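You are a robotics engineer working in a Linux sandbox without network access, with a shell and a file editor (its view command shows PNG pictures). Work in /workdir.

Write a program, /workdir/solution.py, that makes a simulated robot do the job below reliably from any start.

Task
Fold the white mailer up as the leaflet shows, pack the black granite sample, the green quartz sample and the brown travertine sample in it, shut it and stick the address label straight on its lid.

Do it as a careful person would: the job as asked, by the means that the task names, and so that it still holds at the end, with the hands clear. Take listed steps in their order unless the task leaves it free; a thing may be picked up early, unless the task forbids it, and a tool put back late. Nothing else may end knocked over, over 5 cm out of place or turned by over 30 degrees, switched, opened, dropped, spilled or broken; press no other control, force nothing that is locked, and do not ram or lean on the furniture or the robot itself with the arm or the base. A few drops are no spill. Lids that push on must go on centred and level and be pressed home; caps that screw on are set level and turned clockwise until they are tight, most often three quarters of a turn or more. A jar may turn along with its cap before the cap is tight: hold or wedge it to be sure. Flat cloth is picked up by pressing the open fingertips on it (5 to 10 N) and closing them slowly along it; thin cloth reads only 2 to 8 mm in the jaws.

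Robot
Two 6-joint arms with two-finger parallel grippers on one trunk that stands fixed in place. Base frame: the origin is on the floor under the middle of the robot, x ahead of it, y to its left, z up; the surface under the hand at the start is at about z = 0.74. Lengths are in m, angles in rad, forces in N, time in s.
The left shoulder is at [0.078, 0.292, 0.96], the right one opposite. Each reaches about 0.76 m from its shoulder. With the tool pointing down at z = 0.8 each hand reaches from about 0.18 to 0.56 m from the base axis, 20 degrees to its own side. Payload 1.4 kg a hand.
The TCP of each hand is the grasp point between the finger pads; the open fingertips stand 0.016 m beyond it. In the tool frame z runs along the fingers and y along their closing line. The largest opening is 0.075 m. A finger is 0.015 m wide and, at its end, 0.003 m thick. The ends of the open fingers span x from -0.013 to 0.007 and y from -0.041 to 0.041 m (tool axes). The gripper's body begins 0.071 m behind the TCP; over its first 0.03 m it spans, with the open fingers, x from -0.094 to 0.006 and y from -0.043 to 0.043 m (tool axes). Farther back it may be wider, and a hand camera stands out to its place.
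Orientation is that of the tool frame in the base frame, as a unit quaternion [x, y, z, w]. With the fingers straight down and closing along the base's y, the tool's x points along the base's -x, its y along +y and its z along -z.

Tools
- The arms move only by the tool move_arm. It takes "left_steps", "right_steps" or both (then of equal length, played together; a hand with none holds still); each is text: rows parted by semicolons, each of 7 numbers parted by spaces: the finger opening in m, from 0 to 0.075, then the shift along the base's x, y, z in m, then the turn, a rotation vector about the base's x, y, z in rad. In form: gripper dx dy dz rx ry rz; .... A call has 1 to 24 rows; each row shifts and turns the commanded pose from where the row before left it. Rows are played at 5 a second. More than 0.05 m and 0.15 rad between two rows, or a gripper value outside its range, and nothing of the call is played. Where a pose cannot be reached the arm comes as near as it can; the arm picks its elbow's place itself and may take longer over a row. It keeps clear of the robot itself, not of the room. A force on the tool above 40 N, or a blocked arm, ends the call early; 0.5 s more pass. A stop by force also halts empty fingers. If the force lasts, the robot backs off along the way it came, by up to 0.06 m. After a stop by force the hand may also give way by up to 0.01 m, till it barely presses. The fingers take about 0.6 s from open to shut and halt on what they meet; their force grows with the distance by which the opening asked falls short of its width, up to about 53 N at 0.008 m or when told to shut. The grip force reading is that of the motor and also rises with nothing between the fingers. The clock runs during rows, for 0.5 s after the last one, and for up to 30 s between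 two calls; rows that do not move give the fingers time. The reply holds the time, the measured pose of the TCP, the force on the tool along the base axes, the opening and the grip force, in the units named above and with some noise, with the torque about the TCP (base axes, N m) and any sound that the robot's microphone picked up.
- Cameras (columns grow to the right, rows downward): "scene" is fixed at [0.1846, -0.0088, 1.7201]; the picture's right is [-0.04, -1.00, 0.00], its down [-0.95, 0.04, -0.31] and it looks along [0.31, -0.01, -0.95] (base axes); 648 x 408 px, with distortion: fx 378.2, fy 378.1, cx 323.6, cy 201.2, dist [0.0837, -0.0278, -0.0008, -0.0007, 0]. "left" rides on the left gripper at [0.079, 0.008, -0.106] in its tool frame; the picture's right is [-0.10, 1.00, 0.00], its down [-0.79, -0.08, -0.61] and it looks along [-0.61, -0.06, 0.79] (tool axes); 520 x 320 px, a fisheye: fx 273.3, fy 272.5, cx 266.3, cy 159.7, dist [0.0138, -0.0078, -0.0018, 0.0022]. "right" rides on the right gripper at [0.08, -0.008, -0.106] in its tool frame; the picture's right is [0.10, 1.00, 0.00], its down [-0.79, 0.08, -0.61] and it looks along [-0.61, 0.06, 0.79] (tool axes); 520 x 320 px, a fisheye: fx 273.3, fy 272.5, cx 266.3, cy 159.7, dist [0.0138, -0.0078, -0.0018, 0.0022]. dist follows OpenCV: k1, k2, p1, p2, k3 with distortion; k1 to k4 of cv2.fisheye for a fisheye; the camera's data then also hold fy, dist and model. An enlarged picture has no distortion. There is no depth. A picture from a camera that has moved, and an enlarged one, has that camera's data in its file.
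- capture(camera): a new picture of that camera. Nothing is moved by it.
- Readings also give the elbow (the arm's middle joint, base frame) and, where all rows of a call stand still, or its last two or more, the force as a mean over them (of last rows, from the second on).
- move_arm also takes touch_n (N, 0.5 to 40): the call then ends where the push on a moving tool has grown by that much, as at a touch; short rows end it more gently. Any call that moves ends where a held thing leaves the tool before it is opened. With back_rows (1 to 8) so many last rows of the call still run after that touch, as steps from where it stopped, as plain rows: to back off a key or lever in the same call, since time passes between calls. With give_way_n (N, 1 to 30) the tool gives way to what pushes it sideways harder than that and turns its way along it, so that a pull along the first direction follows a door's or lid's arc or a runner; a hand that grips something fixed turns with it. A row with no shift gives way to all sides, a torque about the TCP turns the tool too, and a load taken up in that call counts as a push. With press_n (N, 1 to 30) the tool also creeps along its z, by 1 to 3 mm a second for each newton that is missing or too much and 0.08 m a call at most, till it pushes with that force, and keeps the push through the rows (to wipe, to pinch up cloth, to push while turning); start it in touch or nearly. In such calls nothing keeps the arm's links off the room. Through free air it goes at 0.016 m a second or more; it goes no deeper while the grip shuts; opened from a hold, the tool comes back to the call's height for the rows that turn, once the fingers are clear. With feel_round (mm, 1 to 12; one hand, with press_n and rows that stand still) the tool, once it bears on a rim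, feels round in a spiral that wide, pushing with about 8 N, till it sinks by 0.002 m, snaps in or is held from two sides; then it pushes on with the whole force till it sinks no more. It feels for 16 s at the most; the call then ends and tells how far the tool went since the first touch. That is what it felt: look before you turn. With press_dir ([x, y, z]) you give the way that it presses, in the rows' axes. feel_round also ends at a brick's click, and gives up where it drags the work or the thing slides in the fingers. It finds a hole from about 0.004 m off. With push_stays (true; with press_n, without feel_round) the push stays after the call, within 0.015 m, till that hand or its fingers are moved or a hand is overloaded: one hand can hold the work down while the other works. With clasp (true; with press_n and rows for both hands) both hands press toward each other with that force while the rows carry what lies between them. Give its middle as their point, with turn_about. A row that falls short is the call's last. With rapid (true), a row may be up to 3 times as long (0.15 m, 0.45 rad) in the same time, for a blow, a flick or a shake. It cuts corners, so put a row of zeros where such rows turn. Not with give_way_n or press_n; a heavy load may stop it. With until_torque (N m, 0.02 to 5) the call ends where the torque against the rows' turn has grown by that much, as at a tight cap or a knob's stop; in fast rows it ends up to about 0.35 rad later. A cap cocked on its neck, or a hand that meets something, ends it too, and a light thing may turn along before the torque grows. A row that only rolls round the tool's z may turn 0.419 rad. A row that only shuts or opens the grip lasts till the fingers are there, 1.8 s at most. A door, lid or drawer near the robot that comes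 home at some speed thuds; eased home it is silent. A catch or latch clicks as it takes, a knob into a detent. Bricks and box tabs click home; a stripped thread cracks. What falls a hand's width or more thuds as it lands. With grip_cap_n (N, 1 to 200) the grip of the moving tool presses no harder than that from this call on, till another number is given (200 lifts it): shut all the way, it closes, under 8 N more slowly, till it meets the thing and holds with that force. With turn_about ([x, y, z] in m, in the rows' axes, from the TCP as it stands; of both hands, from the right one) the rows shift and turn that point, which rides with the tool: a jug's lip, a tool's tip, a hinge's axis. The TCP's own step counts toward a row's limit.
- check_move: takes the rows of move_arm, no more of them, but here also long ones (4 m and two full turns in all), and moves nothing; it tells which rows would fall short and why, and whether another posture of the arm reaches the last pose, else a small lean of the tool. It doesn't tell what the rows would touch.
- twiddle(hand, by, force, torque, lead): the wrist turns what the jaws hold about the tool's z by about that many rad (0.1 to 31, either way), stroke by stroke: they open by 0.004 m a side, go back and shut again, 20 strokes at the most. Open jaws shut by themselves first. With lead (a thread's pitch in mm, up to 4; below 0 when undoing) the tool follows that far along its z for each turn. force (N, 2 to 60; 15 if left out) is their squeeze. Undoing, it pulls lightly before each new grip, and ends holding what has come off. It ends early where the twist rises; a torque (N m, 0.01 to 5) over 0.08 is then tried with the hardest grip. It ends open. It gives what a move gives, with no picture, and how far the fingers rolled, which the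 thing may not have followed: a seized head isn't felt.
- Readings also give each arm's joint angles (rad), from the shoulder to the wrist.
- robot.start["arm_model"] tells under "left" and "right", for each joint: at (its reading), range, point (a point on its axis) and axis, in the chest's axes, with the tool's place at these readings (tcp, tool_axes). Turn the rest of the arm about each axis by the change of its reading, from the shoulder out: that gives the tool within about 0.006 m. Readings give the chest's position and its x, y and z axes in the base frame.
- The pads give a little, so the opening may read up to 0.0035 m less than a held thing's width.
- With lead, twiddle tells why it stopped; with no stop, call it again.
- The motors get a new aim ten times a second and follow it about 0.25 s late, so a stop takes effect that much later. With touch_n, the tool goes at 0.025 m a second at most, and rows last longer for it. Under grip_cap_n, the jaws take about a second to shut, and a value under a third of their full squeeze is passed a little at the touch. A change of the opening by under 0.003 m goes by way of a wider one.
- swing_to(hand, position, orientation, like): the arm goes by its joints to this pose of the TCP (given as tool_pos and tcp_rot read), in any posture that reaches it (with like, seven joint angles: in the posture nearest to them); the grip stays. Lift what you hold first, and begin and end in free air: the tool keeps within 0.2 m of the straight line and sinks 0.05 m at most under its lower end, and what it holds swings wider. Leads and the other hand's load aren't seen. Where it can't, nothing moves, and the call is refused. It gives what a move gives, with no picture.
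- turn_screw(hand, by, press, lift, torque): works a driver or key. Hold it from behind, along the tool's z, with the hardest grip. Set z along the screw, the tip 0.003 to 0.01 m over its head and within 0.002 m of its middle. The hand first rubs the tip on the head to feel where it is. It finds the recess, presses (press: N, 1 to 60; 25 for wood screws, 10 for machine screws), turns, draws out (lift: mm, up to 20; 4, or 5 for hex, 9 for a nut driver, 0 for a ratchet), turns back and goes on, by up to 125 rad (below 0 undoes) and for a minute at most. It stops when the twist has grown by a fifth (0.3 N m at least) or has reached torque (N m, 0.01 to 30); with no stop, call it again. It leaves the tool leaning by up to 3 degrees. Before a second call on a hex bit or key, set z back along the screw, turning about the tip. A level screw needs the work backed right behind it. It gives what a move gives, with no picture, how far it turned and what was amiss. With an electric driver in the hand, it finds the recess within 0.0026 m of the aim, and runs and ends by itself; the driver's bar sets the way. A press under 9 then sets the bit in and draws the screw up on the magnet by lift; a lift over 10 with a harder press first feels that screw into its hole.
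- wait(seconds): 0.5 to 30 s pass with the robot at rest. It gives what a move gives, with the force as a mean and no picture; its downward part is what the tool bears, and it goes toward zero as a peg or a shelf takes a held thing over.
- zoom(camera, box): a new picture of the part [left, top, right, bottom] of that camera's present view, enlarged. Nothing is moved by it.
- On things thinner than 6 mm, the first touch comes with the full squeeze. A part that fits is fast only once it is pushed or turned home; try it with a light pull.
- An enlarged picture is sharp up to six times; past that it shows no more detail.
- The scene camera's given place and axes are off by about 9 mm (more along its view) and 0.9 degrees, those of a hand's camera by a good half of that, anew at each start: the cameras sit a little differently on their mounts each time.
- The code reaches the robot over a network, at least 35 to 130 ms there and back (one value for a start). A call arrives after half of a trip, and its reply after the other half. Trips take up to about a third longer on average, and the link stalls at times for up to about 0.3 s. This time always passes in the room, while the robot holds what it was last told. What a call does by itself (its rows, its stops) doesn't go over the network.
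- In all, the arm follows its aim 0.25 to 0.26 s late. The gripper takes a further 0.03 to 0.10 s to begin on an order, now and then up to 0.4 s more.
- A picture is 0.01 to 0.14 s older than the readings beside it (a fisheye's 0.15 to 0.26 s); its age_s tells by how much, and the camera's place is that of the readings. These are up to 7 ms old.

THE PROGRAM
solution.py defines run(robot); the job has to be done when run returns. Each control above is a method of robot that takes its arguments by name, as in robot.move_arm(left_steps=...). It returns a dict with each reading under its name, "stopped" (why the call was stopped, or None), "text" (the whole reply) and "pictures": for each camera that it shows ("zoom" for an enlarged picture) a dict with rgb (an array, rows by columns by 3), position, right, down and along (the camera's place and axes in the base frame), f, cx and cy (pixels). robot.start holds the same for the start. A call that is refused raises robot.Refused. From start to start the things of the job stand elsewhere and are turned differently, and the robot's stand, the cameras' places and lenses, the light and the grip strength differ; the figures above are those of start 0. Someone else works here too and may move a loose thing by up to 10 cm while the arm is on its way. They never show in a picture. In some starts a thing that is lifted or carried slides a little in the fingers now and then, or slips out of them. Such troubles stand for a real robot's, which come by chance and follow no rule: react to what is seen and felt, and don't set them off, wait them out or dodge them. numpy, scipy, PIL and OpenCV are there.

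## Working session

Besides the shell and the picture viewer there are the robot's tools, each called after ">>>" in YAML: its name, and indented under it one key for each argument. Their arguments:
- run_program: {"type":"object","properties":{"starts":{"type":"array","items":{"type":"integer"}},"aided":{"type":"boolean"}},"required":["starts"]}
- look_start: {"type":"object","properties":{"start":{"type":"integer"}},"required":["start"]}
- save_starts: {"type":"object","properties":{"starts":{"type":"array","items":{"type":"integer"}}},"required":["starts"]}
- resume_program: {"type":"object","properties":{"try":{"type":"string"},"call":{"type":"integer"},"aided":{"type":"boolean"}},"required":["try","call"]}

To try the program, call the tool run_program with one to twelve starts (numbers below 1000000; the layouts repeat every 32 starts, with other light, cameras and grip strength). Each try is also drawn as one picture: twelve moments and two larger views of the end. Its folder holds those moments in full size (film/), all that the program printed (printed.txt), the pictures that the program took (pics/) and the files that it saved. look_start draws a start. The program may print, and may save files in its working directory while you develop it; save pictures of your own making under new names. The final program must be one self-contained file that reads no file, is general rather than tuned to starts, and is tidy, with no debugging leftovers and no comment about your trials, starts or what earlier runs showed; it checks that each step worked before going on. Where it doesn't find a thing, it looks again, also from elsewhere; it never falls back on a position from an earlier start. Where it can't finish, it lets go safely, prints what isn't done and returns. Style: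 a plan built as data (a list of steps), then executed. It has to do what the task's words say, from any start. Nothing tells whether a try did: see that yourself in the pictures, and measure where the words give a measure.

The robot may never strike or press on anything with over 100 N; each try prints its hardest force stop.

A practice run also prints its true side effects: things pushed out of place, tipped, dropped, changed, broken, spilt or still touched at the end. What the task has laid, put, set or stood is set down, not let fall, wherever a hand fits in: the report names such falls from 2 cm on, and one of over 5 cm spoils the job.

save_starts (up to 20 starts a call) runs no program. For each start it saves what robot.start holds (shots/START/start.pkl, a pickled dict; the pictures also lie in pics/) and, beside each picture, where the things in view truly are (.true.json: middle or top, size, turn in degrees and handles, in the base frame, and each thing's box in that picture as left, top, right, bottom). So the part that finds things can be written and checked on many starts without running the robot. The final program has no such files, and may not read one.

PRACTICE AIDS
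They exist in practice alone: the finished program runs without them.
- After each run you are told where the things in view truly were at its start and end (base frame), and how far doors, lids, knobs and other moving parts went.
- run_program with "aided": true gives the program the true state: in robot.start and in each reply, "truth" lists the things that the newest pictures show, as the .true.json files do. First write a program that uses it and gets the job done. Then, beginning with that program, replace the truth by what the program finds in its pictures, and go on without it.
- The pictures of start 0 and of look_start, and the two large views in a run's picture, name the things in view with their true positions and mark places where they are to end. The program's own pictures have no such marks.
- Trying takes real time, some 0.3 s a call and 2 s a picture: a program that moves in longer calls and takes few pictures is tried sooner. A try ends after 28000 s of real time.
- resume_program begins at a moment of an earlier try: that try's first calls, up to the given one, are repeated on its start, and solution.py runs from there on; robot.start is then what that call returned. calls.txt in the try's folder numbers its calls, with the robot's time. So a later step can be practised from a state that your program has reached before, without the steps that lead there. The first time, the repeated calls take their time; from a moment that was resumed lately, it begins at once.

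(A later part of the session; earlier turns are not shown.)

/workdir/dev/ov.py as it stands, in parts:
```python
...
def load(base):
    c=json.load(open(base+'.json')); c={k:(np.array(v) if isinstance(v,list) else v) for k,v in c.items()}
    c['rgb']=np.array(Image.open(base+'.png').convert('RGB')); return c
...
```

```bash
cd /workdir; ls; ls dev src runs | head -80
```

```text
dev
mont.py
pics
runs
shots
solution.py
src
start0
dev:
__pycache__
aid.py
e1.py
geo.py
kin.py
lay.py
lib0.py
ov.py
plan.py
s025.py
see.py
t1.py
xp.py

runs:
002_start0
003_start0
004_start1
005_start1
006_start0
007_start0
008_start0
009_start0
010_start11
011_start11
012_start11
013_start11
014_start11
015_start0
016_start0
017_start5
018_start12
019_start11
020_start11
021_start14
022_start12
023_start12
024_start12
025_start12
026_start12

src:
a_geom.py
b_arms.py
```

```bash
cd /workdir; cat src/a_geom.py src/b_arms.py
```

```text
"""Folds the mailer, packs the three stone samples, shuts the lid and sticks the label on.

Lengths are in mm and angles in degrees; poses are 4 x 4 matrices.  A hand's pose is that of
the point between its fingertips.  The mailer's frame has u to the right and v toward the lid.
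"""
import cv2
import numpy as np
from scipy import ndimage, optimize
from scipy.spatial.transform import Rotation

L, R = "left", "right"
SIDE = {L: -1, R: 1}
OTHER = {L: R, R: L}
EX, EY, UP = np.eye(3)
TABLE = 740.0
CARD = 3.0
TIP = 16.0
WIDE = 75.0


# ---------------------------------------------------------------- geometry

def unit(v):
    v = np.asarray(v, float)
    return v / np.linalg.norm(v)


def shift(*d):
    T = np.eye(4)
    T[:3, 3] = d[0] if len(d) == 1 else d
    return T


def turn(axis, angle, about=(0, 0, 0)):
    T = np.eye(4)
    T[:3, :3] = Rotation.from_rotvec(unit(axis) * np.radians(angle)).as_matrix()
    T[:3, 3] = about - T[:3, :3] @ about
    return T


def frame(at, z, y):
    z = unit(z)
    y = unit(y - z * np.dot(y, z))
    T = shift(at)
    T[:3, :3] = np.column_stack([np.cross(y, z), y, z])
    return T


def inverse(T):
    return np.linalg.inv(T)


def apply(T, points):
    return np.asarray(points, float) @ T[:3, :3].T + T[:3, 3]


def rotvec(T):
    return np.degrees(Rotation.from_matrix(T[:3, :3]).as_rotvec())


def heading(angle):
    return np.array([np.cos(np.radians(angle)), np.sin(np.radians(angle)), 0.0])


def yaw_of(T):
    return np.degrees(np.arctan2(T[1, 0], T[0, 0]))


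def wrap(angle, period=360.0):
    return (angle + period / 2) % period - period / 2


def lying(x, y, yaw, z=TABLE + CARD / 2):
    return shift(x, y, z) @ turn(UP, yaw)


# ---------------------------------------------------------------- the mailer

def blank():
    """The panels of the flat blank: name -> (parent, point on the crease, way out, outline)."""
    def both(half):
        return half + [(-u, v) for u, v in half[::-1]]

    panels = {
        "base": (None, None, None, both([(83.2, -54), (83.2, 54)])),
        "front": ("base", (0, -54), (0, -1), both([(80.3, -128.5), (80.3, -54)])),
        "back": ("base", (0, 54), (0, 1), both([(80.3, 54), (80.3, 128.5)])),
        "lid": ("back", (0, 128.5), (0, 1), both([(72.3, 128.5), (72.3, 233)])),
        "flap": ("lid", (0, 233), (0, 1), both([(67.3, 233), (67.3, 279), (60.9, 294.6), (45.3, 301)])),
    }
    ear = [(80, 57), (129.3, 57), (129.3, 110.5), (104.5, 125), (80, 126)]
    wing = [(72.3, 130.3), (96, 136.6), (114, 149), (137.5, 175.5), (137.5, 203), (72.3, 225.5)]
    for side, s in SIDE.items():
        for name, parent, at, outline in (
                ("outer", "base", 83.2, [(83.2, -55.2), (158.2, -55.2), (158.2, 55.2), (83.2, 55.2)]),
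                ("top", side + " outer", 158.2, [(158.2, -51), (165, -51), (165, 51), (158.2, 51)]),
                ("inner", side + " top", 165, [(165, -51), (237.3, -48), (237.3, 48), (165, 51)]),
                ("back ear", "back", 80, ear),
                ("front ear", "front", 80, [(u, -v) for u, v in ear[::-1]]),
                ("wing", "lid", 72.3, wing)):
            panels[side + " " + name] = (parent, (s * at, 0), (s, 0), [(s * u, v) for u, v in outline[::s]])
    return panels


PANELS = blank()


class Mailer:
    """The pose of the mailer's base and the angle of each crease."""

    def __init__(self, pose, angles=None):
        self.pose = pose
        self.angles = dict(angles or {})

    def bent(self, angles):
        return Mailer(self.pose, {**self.angles, **angles})

    def at(self, pose):
        return Mailer(pose, self.angles)

    def panel(self, name):
        """The transform from the flat blank to where this panel is."""
        parent, point, out, _ = PANELS[name]
        if parent is None:
            return self.pose
        return self.panel(parent) @ turn(np.cross([*out, 0], UP), self.angles.get(name, 0.0), np.array([*point, 0.0]))

    def point(self, name, u, v, w=0.0):
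        return apply(self.panel(name), (u, v, w))

    def grip(self, name, u, v, way, flip=1):
        """A hand with the panel between its fingers, which point along `way` in the flat blank."""
        return self.panel(name) @ frame((u, v, 0), heading(way), flip * UP)


# ---------------------------------------------------------------- the arms

SHOULDER = {L: np.array([60.0, 300, 960]), R: np.array([60.0, -300, 960])}
UPPER_ARM, FOREARM, WRIST_LINK = 264.0, np.array([245.0, 60.0]), 74.0
WRIST = np.array([-44.0, 0, -182.3])


class Trouble(Exception):
    """A step did not work out."""


def joints_for(hand, T):
    """The arm's joint angles (rad) for a hand pose, and how many degrees they keep from their ends."""
    wrist = apply(T, WRIST) - SHOULDER[hand]
    swing = np.arctan2(wrist[1], wrist[0])
    out = heading(np.degrees(swing))
    z = T[:3, 2]
    sideways = np.arcsin(np.clip(z @ np.cross(UP, out), -1, 1))
    pitch = np.arctan2(-z[2], z @ out)
    top = np.sin(pitch) * out + np.cos(pitch) * UP
    roll = np.arctan2(np.cross(T[:3, 0], top) @ z, -T[:3, 0] @ top)
    far = wrist @ out - 20 - WRIST_LINK * np.cos(pitch)
    high = wrist[2] + WRIST_LINK * np.sin(pitch)
    span, lower = np.hypot(far, high), np.linalg.norm(FOREARM)
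    lift = np.arctan2(far, high) - np.arccos(np.clip((UPPER_ARM ** 2 + span ** 2 - lower ** 2) / (2 * UPPER_ARM * span), -1, 1))
    slope = np.arctan2(UPPER_ARM * np.cos(lift) - high, far - UPPER_ARM * np.sin(lift)) + np.arctan2(FOREARM[1], FOREARM[0])
    q = np.array([swing, lift, slope - lift + np.pi / 2, pitch - slope, sideways, roll])
    spare = np.array([170, 103, 86.5, 88, 88, 118]) - np.abs(np.degrees(q) - [0, 15, 88.5, 0, 0, 0])
    return q, min(spare.min(), UPPER_ARM + lower - 8 - span)


def pose_for(hand, q):
    out = heading(np.degrees(q[0]))

    def axes(slope):
        return np.cos(slope) * out - np.sin(slope) * UP, np.sin(slope) * out + np.cos(slope) * UP

    slope = q[1] + q[2] - np.pi / 2
    along, top = axes(slope + q[3])
    wrist = SHOULDER[hand] + 20 * out + UPPER_ARM * axes(q[1])[1] + FOREARM @ axes(slope) + WRIST_LINK * along
    z = np.cos(q[4]) * along + np.sin(q[4]) * np.cross(UP, out)
    return frame(wrist, z, np.cross(top, z)) @ turn(UP, np.degrees(q[5])) @ shift(-WRIST)


class Arms:
    """Moves the hands through poses and keeps track of what they were last told."""

    def __init__(self, robot):
        self.robot = robot
        self.reply = robot.start
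        self.aim = {hand: self.pose(hand) for hand in SIDE}
        self.gap = {hand: min(WIDE, self.opening(hand)) for hand in SIDE}

    def pose(self, hand):
        T = shift(1000 * np.array(self.reply[hand + "_tool_pos"]))
        T[:3, :3] = Rotation.from_quat(self.reply[hand + "_tcp_rot"]).as_matrix()
        return T @ shift(0, 0, TIP)

    def opening(self, hand):
        return 1000 * self.reply[hand + "_opening"]

    def force(self, hand):
        return np.array(self.reply[hand + "_wrist_force"])

    def _rows(self, paths, gaps, step):
        rows = {hand: [] for hand in paths}
        for i in range(len(next(iter(paths.values())))):
            legs = {}
            for hand, poses in paths.items():
                a, b = (T @ shift(0, 0, -TIP) for T in (poses[i - 1] if i else self.aim[hand], poses[i]))
                legs[hand] = np.r_[(b - a)[:3, 3] / 1000, np.radians(rotvec(b @ inverse(a)))]
            size = max(max(np.linalg.norm(leg[:3]) * 1000, np.linalg.norm(leg[3:]) * 220) for leg in legs.values())
            count = max(1, int(np.ceil(size / step)))
            for hand, leg in legs.items():
                gap = np.broadcast_to(gaps.get(hand, self.gap[hand]), len(paths[hand]))[i]
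                rows[hand] += [" ".join("%.6f" % x for x in (gap / 1000, *leg / count))] * count
        return rows

    def move(self, paths, gaps=None, step=30, **options):
        """Runs the hands through their lists of poses; True where a touch or a force ended it."""
        gaps = gaps or {}
        rows = self._rows(paths, gaps, step)
        for hand in gaps:
            self.gap[hand] = np.ravel(gaps[hand])[-1]
        for first in range(0, len(next(iter(rows.values()))), 24):
            self.reply = self.robot.move_arm(**{hand + "_steps": ";".join(rows[hand][first:first + 24]) for hand in rows}, **options)
            short = "out of reach" in self.reply["text"]
            if self.reply["stopped"] or short:
                self.aim.update({hand: self.pose(hand) for hand in paths})
                if short or "touch_n" not in options:
                    raise Trouble(self.reply["stopped"] or "a pose is out of reach")
                return True
        self.aim.update({hand: poses[-1] for hand, poses in paths.items()})
        return False

    def go(self, hand, *poses, gap=None, **options):
        return self.move({hand: poses}, None if gap is None else {hand: gap}, **options)

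    def swing(self, goals, gaps=None):
        """Goes by the joints, so that no wrist runs into its end on the way."""
        ends = {hand: (joints_for(hand, self.aim[hand])[0], joints_for(hand, T)[0]) for hand, T in goals.items()}
        count = 1 + int(max(np.abs(b - a).max() for a, b in ends.values()) / 0.25)
        self.move({hand: [pose_for(hand, a + (b - a) * (i + 1) / count) for i in range(count)] for hand, (a, b) in ends.items()}, gaps)

    def jaws(self, hand, gap, **options):
        self.go(hand, *[self.aim[hand]] * 3, gap=gap, **options)

    def settle(self, goals, rounds=1):
        """Makes up for what the soft joints fall short of the goals."""
        for _ in range(rounds):
            self.move({hand: [T @ inverse(self.pose(hand)) @ self.aim[hand]] for hand, T in goals.items()})

    def unload(self, hand):
        """Takes the place of a hand that bears nothing as what it was told."""
        self.aim[hand] = self.pose(hand)

    def press(self, hand, force):
        """Lets a hand that touches something bear down on it from now on."""
        self.go(hand, *[self.aim[hand]] * 8, press_n=force, press_dir=[0, 0, -1], push_stays=True)
        self.unload(hand)
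```

```bash
cd /workdir; cat dev/plan.py dev/aid.py dev/s025.py; cat solution.py
```

```text
import sys,pickle,json
sys.path.insert(0,'/workdir/dev')
exec(open('/workdir/src/a_geom.py').read())
np.set_printoptions(precision=1,suppress=True,linewidth=200)
import geo as _g
from scipy.spatial import cKDTree
def ik(h,T):
    """returns margins(deg) dict-like array [j2,j3,j4,j5,j6], reach margin mm, capsule points"""
    W=apply(T,(-44,0,-166.3-16)); sy=300 if h==L else -300
    az=np.arctan2(W[1]-sy,W[0]-60); er=np.array([np.cos(az),np.sin(az),0]); et=np.array([-er[1],er[0],0])
    z=T[:3,2]; zt=z@et; q5=np.degrees(np.arcsin(np.clip(zt,-1,1)))
    best=None
    l=z-zt*et; l/=np.linalg.norm(l)+1e-9
    phi=np.arctan2(-l[2],l@er); n=np.sin(phi)*er+np.cos(phi)*UP
    q6=np.degrees(np.arctan2(np.cross(n,-T[:3,0])@z,-T[:3,0]@n))
    P4=W-74*l; S=np.array([60,sy,960.])+20*er
    r=(P4-S)@er; hh=P4[2]-960; D=np.hypot(r,hh); a,b=264,252.2
    reach=a+b-D; Dc=np.clip(D,30,a+b-0.01)
    q2=np.arctan2(r,hh)-np.arccos((a*a+Dc*Dc-b*b)/(2*a*Dc))
    E=S+a*(np.sin(q2)*er+np.cos(q2)*UP)
    f=P4-E; fp=np.arctan2(-f[2],f@er)+np.arctan2(60,245)
    q3=fp-q2+np.pi/2; q4=phi-fp
    q=np.array([np.degrees(az),np.degrees(q2),np.degrees(q3),np.degrees(q4),q5,q6])
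    m=min(118-q[1],q[1]+88,175-q[2],88-abs(q[3]),88-abs(q[4]),118-abs(q[5]),reach-8)
    return q,m,(S,E,P4,W,n)
_HP={}
def hand_cloud(h,g):
    k=(h,round(g))
    if k not in _HP:
        P=_g.hand_pts(g/1000,h,parts=True); P={n:v*1000-[0,0,16] for n,v in P.items()}
        _HP[k]=(np.vstack([P['f1'],P['f2']])[::2],np.vstack([P['body'],P['cam']]))
    return _HP[k]
def arm_spheres(h,T):
    q,m,(S,E,P4,W,n)=ik(h,T)
    C=[(E+(P4-E)*t,40) for t in np.linspace(0,0.85,6)]+[(P4,36),(W+n*40,35),(W,33)]+[(S+(E-S)*t,42) for t in (0.4,0.7)]
    return np.array([c for c,_ in C]),np.array([r for _,r in C],float)
_ED={}
for n,(_,_,_,o) in PANELS.items():
    o=np.array(o,float); d=np.roll(o,-1,0)-o; N=np.stack([d[:,1],-d[:,0]],1); N/=np.linalg.norm(N,axis=1)[:,None]
    if (N[0]@(o.mean(0)-o[0]))>0: N=-N
    _ED[n]=(N,(N*o).sum(1))
def pdist(M,name,P):
    Q=apply(inverse(M.panel(name)),P); N,c=_ED[name]
    o=(Q[:,:2]@N.T-c).max(1); w=np.abs(Q[:,2])-1.5
    return np.where(o>0,np.hypot(o,np.maximum(w,0)),w)
def chest(P): return np.maximum(P[:,0]-168,P[:,2]-875)
def clear(h,T,g,M=None,skip=(),other=None):
    """dict of clearances"""
    F,B=hand_cloud(h,g); F=apply(T,F); B=apply(T,B); C,r=arm_spheres(h,T); q,m,_=ik(h,T)
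    out={'joint':m,'table':min(B[:,2].min(),(C[:,2]-r).min())-TABLE,'ftable':F[:,2].min()-TABLE,'chest':min(chest(np.vstack([F,B])).min(),(chest(C[:-2])-r[:-2]).min())}
    if M is not None:
        bb=(1e9,'')
        for n in PANELS:
            d=min(pdist(M,n,B).min(),(pdist(M,n,C)-r).min())
            if n not in skip: d=min(d,pdist(M,n,F).min())
            if d<bb[0]: bb=(d,n)
        out['box']=bb[0]; out['which']=bb[1]
    if other is not None:
        h2,T2,g2=other; P2=apply(T2,np.vstack(hand_cloud(h2,g2))); C2,r2=arm_spheres(h2,T2); P1=np.vstack([F,B])
        t2=cKDTree(P2); t1=cKDTree(P1)
        out['other']=min(t2.query(P1[::3])[0].min(),(t2.query(C)[0]-r).min(),(t1.query(C2)[0]-r2).min(),(np.linalg.norm(C[:,None]-C2,axis=2)-r[:,None]-r2).min())
    return out
def fmt(c): return ' '.join('%s=%s'%(k,v if isinstance(v,str) else '%.0f'%v) for k,v in c.items())
def worst(cs):
    o={}
    for c in cs:
        for k,v in c.items():
            if k=='which': continue
            if k not in o or v<o[k]:
                o[k]=v
                if k=='box': o['which']=c['which']
    return o
def box_low(M): return min(apply(M.panel(n),np.c_[np.array(o),np.zeros(len(o))])[:,2].min() for n,(_,_,_,o) in PANELS.items())-TABLE
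def box_pts(M): return np.vstack([apply(M.panel(n),np.c_[np.array(o),np.zeros(len(o))]) for n,(_,_,_,o) in PANELS.items()])
def draw(M,hands,out='/tmp/d.png',views=((0,90),(180,20),(90,10)),size=420,c=(380,0,830),scale=0.55):
    ims=[]
    for az,el in views:
        e=np.cos(np.radians(el))*heading(az)+np.sin(np.radians(el))*UP; rt=np.cross(UP,heading(az)) if el<90 else -EY; up=np.cross(e,rt)
        im=np.full((size,size,3),255,np.uint8); px=lambda P:np.stack([size/2+(P-c)@rt*scale,size/2-(P-c)@up*scale],-1).astype(np.int32)
        cv2.polylines(im,[px(np.array([[200,-350,740],[900,-350,740],[900,350,740],[200,350,740.]]))],True,(0,150,200))
        for n,(_,_,_,o) in PANELS.items(): cv2.polylines(im,[px(apply(M.panel(n),np.c_[np.array(o),np.zeros(len(o))]))],True,(0,0,0),1,cv2.LINE_AA)
        for h,T,g in hands:
            col=(255,0,0) if h==L else (0,0,255)
            for p in px(apply(T,np.vstack(hand_cloud(h,g)))): cv2.circle(im,tuple(map(int,p)),0,col)
            q,m,(S,E,P4,W,n)=ik(h,T); cv2.polylines(im,[px(np.array([S,E,P4,W]))],False,col,2)
        ims.append(im)
    im=np.hstack(ims)
    if out: cv2.imwrite(out,im)
    return im
import sys; sys.path.insert(0,'/workdir/dev')
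from plan import *
exec(open('/workdir/src/b_arms.py').read())
NAMES={'front wall':'front','back wall':'back','lid':'lid'}
for s_ in SIDE: NAMES.update({s_+' outer wall':s_+' outer',s_+' wall top':s_+' top',s_+' inner wall':s_+' inner',s_+' front ear':s_+' front ear',s_+' back ear':s_+' back ear',s_+' lid wing':s_+' wing'})
MID={'base':(0,0),'front':(0,-91.3),'back':(0,91.3),'lid':(0,181),'flap':(0,266)}
for s_,k_ in SIDE.items(): MID.update({s_+' outer':(k_*121,0),s_+' top':(k_*161.8,0),s_+' inner':(k_*202,0),s_+' front ear':(k_*104,-90.2),s_+' back ear':(k_*104,90.2),s_+' wing':(k_*99.3,181)})
def pname(n):
    n=n.replace('white mailer ','')
    return NAMES.get(n,'flap' if 'flap' in n else None)
class Truth:
    def __init__(s): s.M=None; s.things={}
    def __call__(s,reply):
        T={t['name']:t for t in reply.get('truth',[])}; s.things.update(T); s.seen=set()
        m=T.get('white mailer')
        if s.M is None: s.M=Mailer(lying(*(1000*np.array(m['centre'][:2])),m['yaw']))
        A=dict(s.M.angles); obs=[]
        for n,t in T.items():
            k=pname(n)
            if k and 'now' in t: A[k]=t['now']; obs.append((k,t)); s.seen.add(k)
        M0=Mailer(np.eye(4),A); P=[];Q=[]
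        def known(k): return k=='base' or (k in s.seen and known(PANELS[k][0]))
        for k,t in obs:
            if known(k): P.append(M0.point(k,*MID[k])); Q.append(np.array(t['centre'])*1000+[0,0,0.3])
        if m and 'lid' not in s.seen and False: P.append(np.zeros(3)); Q.append(np.array(m['centre'])*1000)
        if len(P)>=3:
            P=np.array(P);Q=np.array(Q); r=Rotation.align_vectors(Q-Q.mean(0),P-P.mean(0))[0].as_matrix()
            X=np.eye(4); X[:3,:3]=r; X[:3,3]=Q.mean(0)-r@P.mean(0); s.err=np.abs(apply(X,P)-Q).max()
        else: X=s.M.pose; s.err=-1
        s.M=Mailer(X,A); return s.M
def euler(T): return Rotation.from_matrix(T[:3,:3]).as_euler('ZXY',degrees=True)
def posed(x,y,z,yaw,pitch=0,roll=0): return shift(x,y,z)@turn(UP,yaw)@turn(EX,pitch)@turn(EY,roll)
def sh(n): return ''.join(w[0] for w in n.split()).upper() if ' ' in n else n
def f1(v,n=0): return '('+' '.join('%.*f'%(n,x) for x in v)+')'
class Dev:
    def __init__(s,robot):
        sys.stdout=open('log.txt','w',buffering=1); s.a=Arms(robot); s.T=Truth(); s.r=robot
        if 'truth' in robot.start: s.T(robot.start)
    def M(s): return s.T(s.a.reply)
    def box(s,tag=''):
        M=s.M(); snd=[l for l in s.a.reply['text'].split('\n') if 'sound' in l or 'click' in l or 'thud' in l]
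        print('  ',tag,'t=%.0f'%s.a.reply.get('time_s',0),f1(M.pose[:3,3]),f1(euler(M.pose)),'e%.0f'%s.T.err,' '.join('%s=%.0f%s'%(sh(k),v,'' if k in s.T.seen else '?') for k,v in sorted(M.angles.items()) if abs(v)>0.7),*snd)
    def hand(s,h,tag='',M=None):
        a=s.a; P=a.pose(h); D=P@inverse(a.aim[h])
        print(tag,h[0].upper(),f1(P[:3,3]),'d',f1(P[:3,3]-a.aim[h][:3,3]),f1(rotvec(D)),'F',f1(a.force(h)),'g%.1f'%a.opening(h))
    def inhand(s,h,name):
        X=inverse(s.M().panel(name))@s.a.pose(h)
        print('   ',h,'in',name,f1(X[:3,3]),'z',f1(X[:3,2],2),'y',f1(X[:3,1],2))
import sys; sys.path.insert(0,'/workdir/dev')
from aid import *
def down(x,y,z): return frame((x,y,z),-UP,EY)
def first(D,M):
    a=D.a
    a.swing({L:down(300,330,930),R:down(330,-230,930)},{R:0})
    H=M.pose@frame((35,0,1.5),(-0.35,0,-1),-EX)
    a.swing({R:shift(0,0,50)@H}); a.go(R,shift(0,0,15)@H); a.go(R,shift(0,0,-15)@H,touch_n=7); a.press(R,20); D.hand(R,'hold')
    g=60
    def P(s,h,lean,skew,yaw,cx=-6):
        return M.pose@shift(-237.3+s,0,h-1.5)@turn(EY,-lean)@turn(UP,-yaw)@turn(EX,skew)@frame((0,0,0),-UP,EX*-1)@shift(-cx,-g/2,0)
    print(P(0,0,0,0,0))
    a.swing({L:P(-14,60,12,-4,10)},{L:g}); a.unload(L); a.go(L,P(-14,15,12,-4,10)); a.go(L,P(-14,-15,12,-4,10),touch_n=6)
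    z0=(a.pose(L)-P(-14,0,12,-4,10))[2,3]; print('z0',z0)
    S=shift(0,0,z0)
    a.go(L,*[S@P(*x) for x in [(20,-1,12,-4,10),(23,30,12,-4,10)]],step=6); D.box('lift')
    a.go(L,*[S@P(*x) for x in [(23,30,12,30,10),(23,30,12,30,-10),(23,30,25,0,-10,6),(23,30,45,0,0,6)]],step=14); D.box('walk')
    a.go(L,S@P(45,28,45,0,0,6),step=10); D.box('in')
    def G(o,t): return M.bent({'left outer':o,'left top':t,'left inner':t}).grip('left inner',-194,0,0,FL)
    FL=1 if (M.grip('left inner',0,0,0,1)[:3,0]@a.pose(L)[:3,0])>0 else -1; print('flip',FL)
    a.go(L,G(22,13)@shift(0,-FL*-15,0) if False else G(22,13),gap=25,step=10); D.box('pre'); a.jaws(L,0); D.box('grip'); D.inhand(L,'left inner'); D.hand(L)
    a.go(L,*[G(o,t) for o,t in ((15,25),(8,37),(3,48),(2,58))],step=20); D.box('curl'); D.hand(L); D.inhand(L,'left inner')
    a.go(L,*[G(o,t) for o,t in ((3,45),(3,33),(3,23))],step=20); D.box('back')
    a.go(R,shift(0,0,60)@a.aim[R]); a.swing({R:down(300,-330,950)}); D.box('free')
    return FL
def run(robot):
    D=Dev(robot); a=D.a; M=D.M(); D.box()
    FL=first(D,M)
    C=M.bent({'left outer':-4,'left top':14,'left inner':14})
    def at(T): return C.at(T).grip('left inner',-194,0,0,FL)
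    a.go(L,at(shift(0,0,120)@M.pose),step=20); D.box('up'); D.hand(L); D.inhand(L,'left inner')
    for T in (posed(420,-40,900,-80),posed(420,-40,920,-80,-20),posed(420,-40,900,-80,40)):
        print(joints_for(L,at(T)))
        a.swing({L:at(T)}); D.box('pose'); D.hand(L); D.inhand(L,'left inner'); robot.capture(camera='scene')
    robot.wait(seconds=10)
    a.swing({L:at(shift(0,0,100)@M.pose)}); a.go(L,at(M.pose)); D.box('down'); D.inhand(L,'left inner')
import sys; sys.path.insert(0,'/workdir/dev')
from aid import *
def down(x,y,z): return frame((x,y,z),-UP,EY)
def run(robot):
    D=Dev(robot); a=D.a; D.T.M=Mailer(lying(387,-73,-77)); M=D.M().at(lying(387,-73,-77)); a.gap[L]=0; a.gap[R]=0
    def pr(tag):
        m=D.M(); A=m.angles; print(tag,'LO %.1f LT %.1f LI %.1f'%(A['left outer'],A['left top'],A['left inner']),'z %.0f roll %.1f'%(m.pose[2,3],euler(m.pose)[2]),'tq',a.reply['left_torque'],f1(a.force(L)),'' if 'left top' in D.T.seen else '?')
    def G(o,t): return M.bent({'left outer':o,'left top':t,'left inner':t}).grip('left inner',-194,0,0,-1)
    a.go(R,shift(0,0,60)@a.aim[R]); a.swing({R:down(300,-330,950)}); pr('free')
    for t in (20,25,30,35,40,45,50,55,60,55,50,45,40,35):
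        a.go(L,G(3,t)); pr(t)
    a.jaws(L,30); pr('open'); a.jaws(L,0); pr('shut')
    for t in (30,25,20,15,10):
        a.go(L,shift(0,0,(35-t)*1.0)@G(3,t)); pr(t)
    a.jaws(L,40); pr('open')
```

View /workdir/start0/pics/000_scene.png

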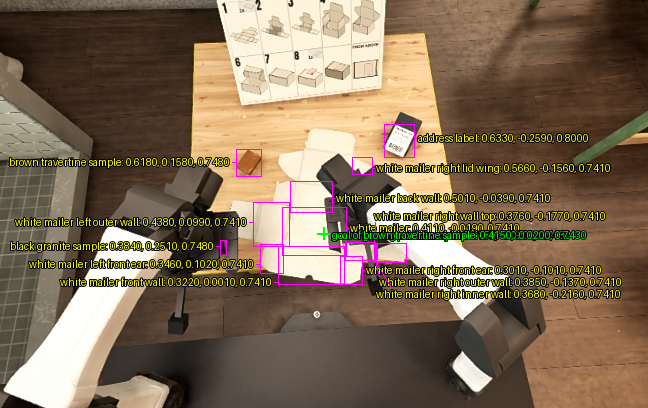

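```bash
cd /workdir; ls pics shots/12 shots/12/pics; cat shots/12/pics/*scene.true.json | python3 -c "
import json,sys
d=json.load(sys.stdin)
for t in (d if isinstance(d,list) else d.get('things',d)): print(json.dumps(t))
"; cat /tmp/p2.py; cat dev/lay.py; cat dev/geo.py
```

```text
pics:

shots/12:
pics
start.pkl

shots/12/pics:
000_left.json
000_left.png
000_left.true.json
000_right.json
000_right.png
000_right.true.json
000_scene.json
000_scene.png
000_scene.true.json
{"name": "white mailer", "centre": [0.388, -0.075, 0.741], "size": [0.166, 0.108, 0.003], "yaw": -77.0, "tilt": 0, "foot_top_z": [0.74, 0.743], "box": [304, 232, 372, 274]}
{"name": "black granite sample", "centre": [0.343, 0.238, 0.748], "size": [0.045, 0.06, 0.016], "yaw": 100.0, "tilt": 0, "foot_top_z": [0.74, 0.756], "box": [202, 231, 224, 256]}
{"name": "white mailer inside", "top": [0.392, -0.074, 0.743], "size": [0.122, 0.081], "yaw": -77.0}
{"name": "green quartz sample", "centre": [0.49, 0.26, 0.748], "size": [0.045, 0.06, 0.016], "yaw": -29.0, "tilt": 0, "foot_top_z": [0.74, 0.756]}
{"name": "brown travertine sample", "centre": [0.6, 0.201, 0.748], "size": [0.045, 0.06, 0.016], "yaw": 55.0, "tilt": 0, "foot_top_z": [0.74, 0.756], "box": [242, 145, 267, 163]}
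{"name": "address label", "centre": [0.621, -0.328, 0.8], "size": [0.056, 0.08, 0.0], "yaw": -96.0, "tilt": 0, "foot_top_z": [0.8, 0.801], "box": [440, 162, 469, 196]}
{"name": "white mailer front wall", "centre": [0.299, -0.095, 0.741], "moves": "turns", "axis": [-0.22, 0.97, 0.0], "pivot": [0.335, -0.087, 0.741], "now": -0.0, "shut_open": [90.0, 0.0], "box": [306, 272, 373, 303]}
{"name": "white mailer left inner wall", "centre": [0.342, 0.122, 0.741], "handles": [[0.336, 0.15, 0.741]], "moves": "turns", "axis": [0.97, 0.22, 0.0], "pivot": [0.351, 0.086, 0.741], "now": 0.0, "shut_open": [90.0, 0.0], "box": [241, 233, 273, 273]}
{"name": "white mailer left wall top", "centre": [0.351, 0.083, 0.741], "moves": "turns", "axis": [0.97, 0.22, 0.0], "pivot": [0.352, 0.079, 0.741], "now": 0.0, "shut_open": [90.0, 0.0], "box": [272, 233, 275, 273]}
{"name": "white mailer right front ear", "centre": [0.323, -0.197, 0.741], "handles": [[0.331, -0.213, 0.741]], "moves": "turns", "axis": [-0.97, -0.22, 0.0], "pivot": [0.316, -0.174, 0.741], "now": -0.0, "shut_open": [90.0, 0.0], "box": [371, 273, 385, 302]}
{"name": "white mailer left front ear", "centre": [0.277, 0.006, 0.741], "handles": [[0.276, 0.024, 0.741]], "moves": "turns", "axis": [0.97, 0.22, 0.0], "pivot": [0.28, -0.018, 0.741], "now": -0.0, "shut_open": [90.0, 0.0], "box": [286, 274, 306, 303]}
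{"name": "white mailer left outer wall", "centre": [0.361, 0.043, 0.741], "moves": "turns", "axis": [0.97, 0.22, 0.0], "pivot": [0.369, 0.006, 0.741], "now": -0.0, "shut_open": [90.0, 0.0], "box": [274, 232, 305, 274]}
{"name": "white mailer right outer wall", "centre": [0.415, -0.193, 0.741], "moves": "turns", "axis": [-0.97, -0.22, 0.0], "pivot": [0.406, -0.156, 0.741], "now": -0.0, "shut_open": [90.0, 0.0], "box": [371, 253, 383, 273]}
{"name": "white mailer left back ear", "centre": [0.452, 0.047, 0.741], "handles": [[0.444, 0.063, 0.741]], "moves": "turns", "axis": [0.97, 0.22, 0.0], "pivot": [0.46, 0.024, 0.741], "now": 0.0, "shut_open": [90.0, 0.0], "box": [287, 206, 306, 232]}
{"name": "white mailer back wall", "centre": [0.477, -0.054, 0.741], "moves": "turns", "axis": [0.22, -0.97, 0.0], "pivot": [0.44, -0.063, 0.741], "now": -0.0, "shut_open": [90.0, 0.0], "box": [305, 205, 324, 233]}
{"name": "white mailer right wall top", "centre": [0.424, -0.233, 0.741], "moves": "turns", "axis": [-0.97, -0.22, 0.0], "pivot": [0.423, -0.229, 0.741], "now": 0.0, "shut_open": [90.0, 0.0]}
import sys; sys.path.insert(0,'/workdir/dev')
from aid import *
def stat(M,name,crease,angs,tip,way,flip,skip):
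    w=(1e9,'');
    for a in angs:
        m=M.bent({crease:a}); T=m.grip(name,*tip,way,flip); F,B=hand_cloud(R,3); F=apply(T,F); B=apply(T,B); W=apply(T,[(-44,0,-182),(-44,0,-220)])
        for n in PANELS:
            d=min(pdist(m,n,B).min(),pdist(m,n,W).min()-38)
            if n not in skip: d=min(d,pdist(m,n,F).min())
            if d<w[0]: w=(d,n,a)
    return w
M=Mailer(np.eye(4))
def show(title,M,name,crease,angs,tips,ways,skip):
    print(title)
    for tip in tips:
        for flip in (1,-1):
            print('  ',tip,flip,' '.join('%d:%.0f%s@%d'%(way,*(lambda w:(w[0],sh(w[1]),w[2]))(stat(M,name,crease,angs,tip,way,flip,skip))) for way in ways))
A=(0,40,80,110,135,155)
show('flap',M,'flap','flap',A+(165,),[(40,275)],(165,180,195,210,225,240,270),('flap',))
show('front',M,'front','front',A,[(40,-98),(70,-98),(100,-98)],(90,105,120,135,150,165),('front','right front ear'))
show('lid',M.bent({'flap':100,'front':95}),'right wing','lid',(0,-50,-110),[(100,182)],(135,150,165,180,195,210),('right wing','lid'))
show('back',M.bent({'flap':100,'front':95,'lid':-55}),'back','back',A,[(100,95),(75,95)],(165,180,195,210,225,240),('back','right back ear'))
M2=M.bent({'flap':100,'front':90,'back':90,'lid':-55})
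for s,k in SIDE.items():
  for e,j in (('front',-1),('back',1)):
    n=s+' '+e+' ear'
    show(n,M2,n,n,A,[(k*112,j*98)],[-90*j+k*j*-x for x in (-40,-20,0,20,40,60)],(n,))
from xp import *
def outline():
    R=[(0,-128.5),(80.3,-128.5),(80.3,-126),(104.5,-125),(129.3,-110.5),(129.3,-57),(158,-55.2),(165,-51),(239.7,-48),(239.7,48),(165,51),(158,55.2),(129.3,57),(129.3,110.5),(104.5,125),(80.3,128.5),(72.3,130.3),(96,136.6),(114,149),(137.5,175.5),(137.5,203),(72.3,225.5),(67.3,233),(67.3,285),(50,301),(0,301)]
    return np.array(R+[(-a,b) for a,b in R[::-1]],float)
if __name__=='__main__':
    ims=[]
    for s in range(16):
        t=json.load(open(f'/workdir/shots/{s}/pics/000_scene.true.json')); T={x['name']:x for x in (t if isinstance(t,list) else t['things'])}
        im=np.full((380,380,3),255,np.uint8)
        def px(P): P=np.atleast_2d(P); return np.stack([190-P[:,1]*400,380-(P[:,0]-0.0)*400],-1).astype(np.int32)
        m=T['white mailer']; B=Box(m['centre'],m['yaw'])
        cv2.fillPoly(im,[px(np.array([B.w([*p,0]) for p in outline()]))],(200,200,200))
        def rect(c,yaw,a,b,col,off=0):
            Q=Box(c,yaw); cv2.fillPoly(im,[px(np.array([Q.w([x*a/2,y*b/2+off,0]) for x,y in((1,1),(1,-1),(-1,-1),(-1,1))]))],col)
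        for n,x in T.items():
            if 'sample' in n and 'centre' in x and 'goal' not in n: rect(x['centre'],x['yaw'],45,60,(0,120,0))
            if n=='address label': rect(x['centre'],x['yaw'],68,101,(0,0,0),36); rect(x['centre'],x['yaw'],56,80,(0,0,255))
        for y in(0.3,-0.3): cv2.circle(im,tuple(px([0.06,y])[0]),8,(255,0,0),-1); cv2.circle(im,tuple(px([0.06,y])[0]),200,(255,200,200),1)
        cv2.line(im,tuple(px([0.168,.2])[0]),tuple(px([0.168,-.2])[0]),(255,0,0))
        cv2.putText(im,str(s),(5,20),0,0.7,(0,0,0),2); cv2.rectangle(im,(0,0),(379,379),(0,0,0)); ims.append(im)
    cv2.imwrite('/tmp/m.png',np.vstack([np.hstack(ims[i:i+4]) for i in range(0,16,4)]))
from kin import *
PROF=np.array([[0,-6,2.5],[10,-17,5],[20,-27,7],[35,-42,13],[50,-62,21],[58,-88,25],[70,-94,28]],float)
def finger_pts(step=5):
    out=[]
    for d in np.arange(0,70.1,step):
        xb=np.interp(d,PROF[:,0],PROF[:,1]); t=np.interp(d,PROF[:,0],PROF[:,2])
        for x in np.linspace(xb,6,max(2,int((6-xb)/step/1.5)+1)):
            out+= [[x,0,16-d],[x,t,16-d]]
    return np.array(out)
def boxpts(x,y,z,step=12):
    a=[np.linspace(*r,max(2,int(abs(r[1]-r[0])/step)+1)) for r in (x,y,z)]
    P=np.stack(np.meshgrid(*a),-1).reshape(-1,3)
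    m=np.zeros(len(P),bool)
    for i,r in enumerate((x,y,z)): m|=np.isclose(P[:,i],r[0])|np.isclose(P[:,i],r[1])
    return P[m]
def cyl(c,ax,r,l0,l1,step=15):
    ax=unit(ax); u=unit(np.cross(ax,[0.3,0.5,0.81])); v=np.cross(ax,u); n=max(6,int(2*np.pi*r/step)); t=np.arange(n)*2*np.pi/n
    return np.concatenate([np.array(c)+l*ax+r*(np.cos(t)[:,None]*u+np.sin(t)[:,None]*v) for l in np.linspace(l0,l1,max(2,int(abs(l1-l0)/step)+1))])
FP=finger_pts()
BODY=np.vstack([boxpts((-94,6),(-45,45),(-80,-54)),cyl([-44,0,0],[0,0,1],31,-200,-80),boxpts((-94,-70),(-16,16),(-110,-80))])
def hand_pts(g,h='right',parts=False):
    f1=FP+[0,g*500,0]; f2=f1*[1,-1,1]
    s=-1 if h=='right' else 1
    cam=np.vstack([boxpts((-14,80),(s*8-5,s*8+5),(-124,-114)),boxpts((72,100),(s*8-13,s*8+13),(-128,-102))])
    if parts: return dict(f1=f1/1000,f2=f2/1000,body=BODY/1000,cam=cam/1000)
    return np.vstack([f1,f2,BODY,cam])/1000
def arm_caps(k,q):
    p,R,P,A=k.fk(q)
    j5=P[4]-A[4]*((P[4]-P[3])@A[4])
    return [(P[1],P[2],0.04),(P[2],P[3],0.04),(P[3]-A[3]*0.02,P[3]+A[3]*0.02,0.033),(P[3],j5,0.035),(j5,P[4]+(P[4]-j5)*0.7,0.033)]
from scipy.spatial import cKDTree
def all_pts(k,h,p,R,g,q=None):
    q,e=k.ik(p,R,[0.3,0.5,1.2,0.5,1.57,0] if q is None else q,it=80)
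    H=p+hand_pts(g,h)@R.T
    A=np.vstack([cyl(a,b-a,r,0,np.linalg.norm(b-a),0.02) for a,b,r in arm_caps(k,q)[1:]])
    return q,e,H,A
def check(k,h,p,R,g=0,other=None):
    q,e,H,A=all_pts(k,h,p,R,g); P=np.vstack([H,A])
    m=np.min(np.minimum(q-k.lim[:,0],k.lim[:,1]-q))
    ch=np.linalg.norm(np.maximum(0,P[:,[0,2]]-[0.155,0.86]),axis=1).min()
    s='ik%.0f lim%.2f chest%.0f low%.0f'%(e*1000,m,ch*1000,(P[len(FP)*2:,2].min()-0.74)*1000)
    if other is not None: s+=' other%.0f'%(cKDTree(other).query(P)[0].min()*1000)
    return s+' q'+str(np.round(q,2)),P
```

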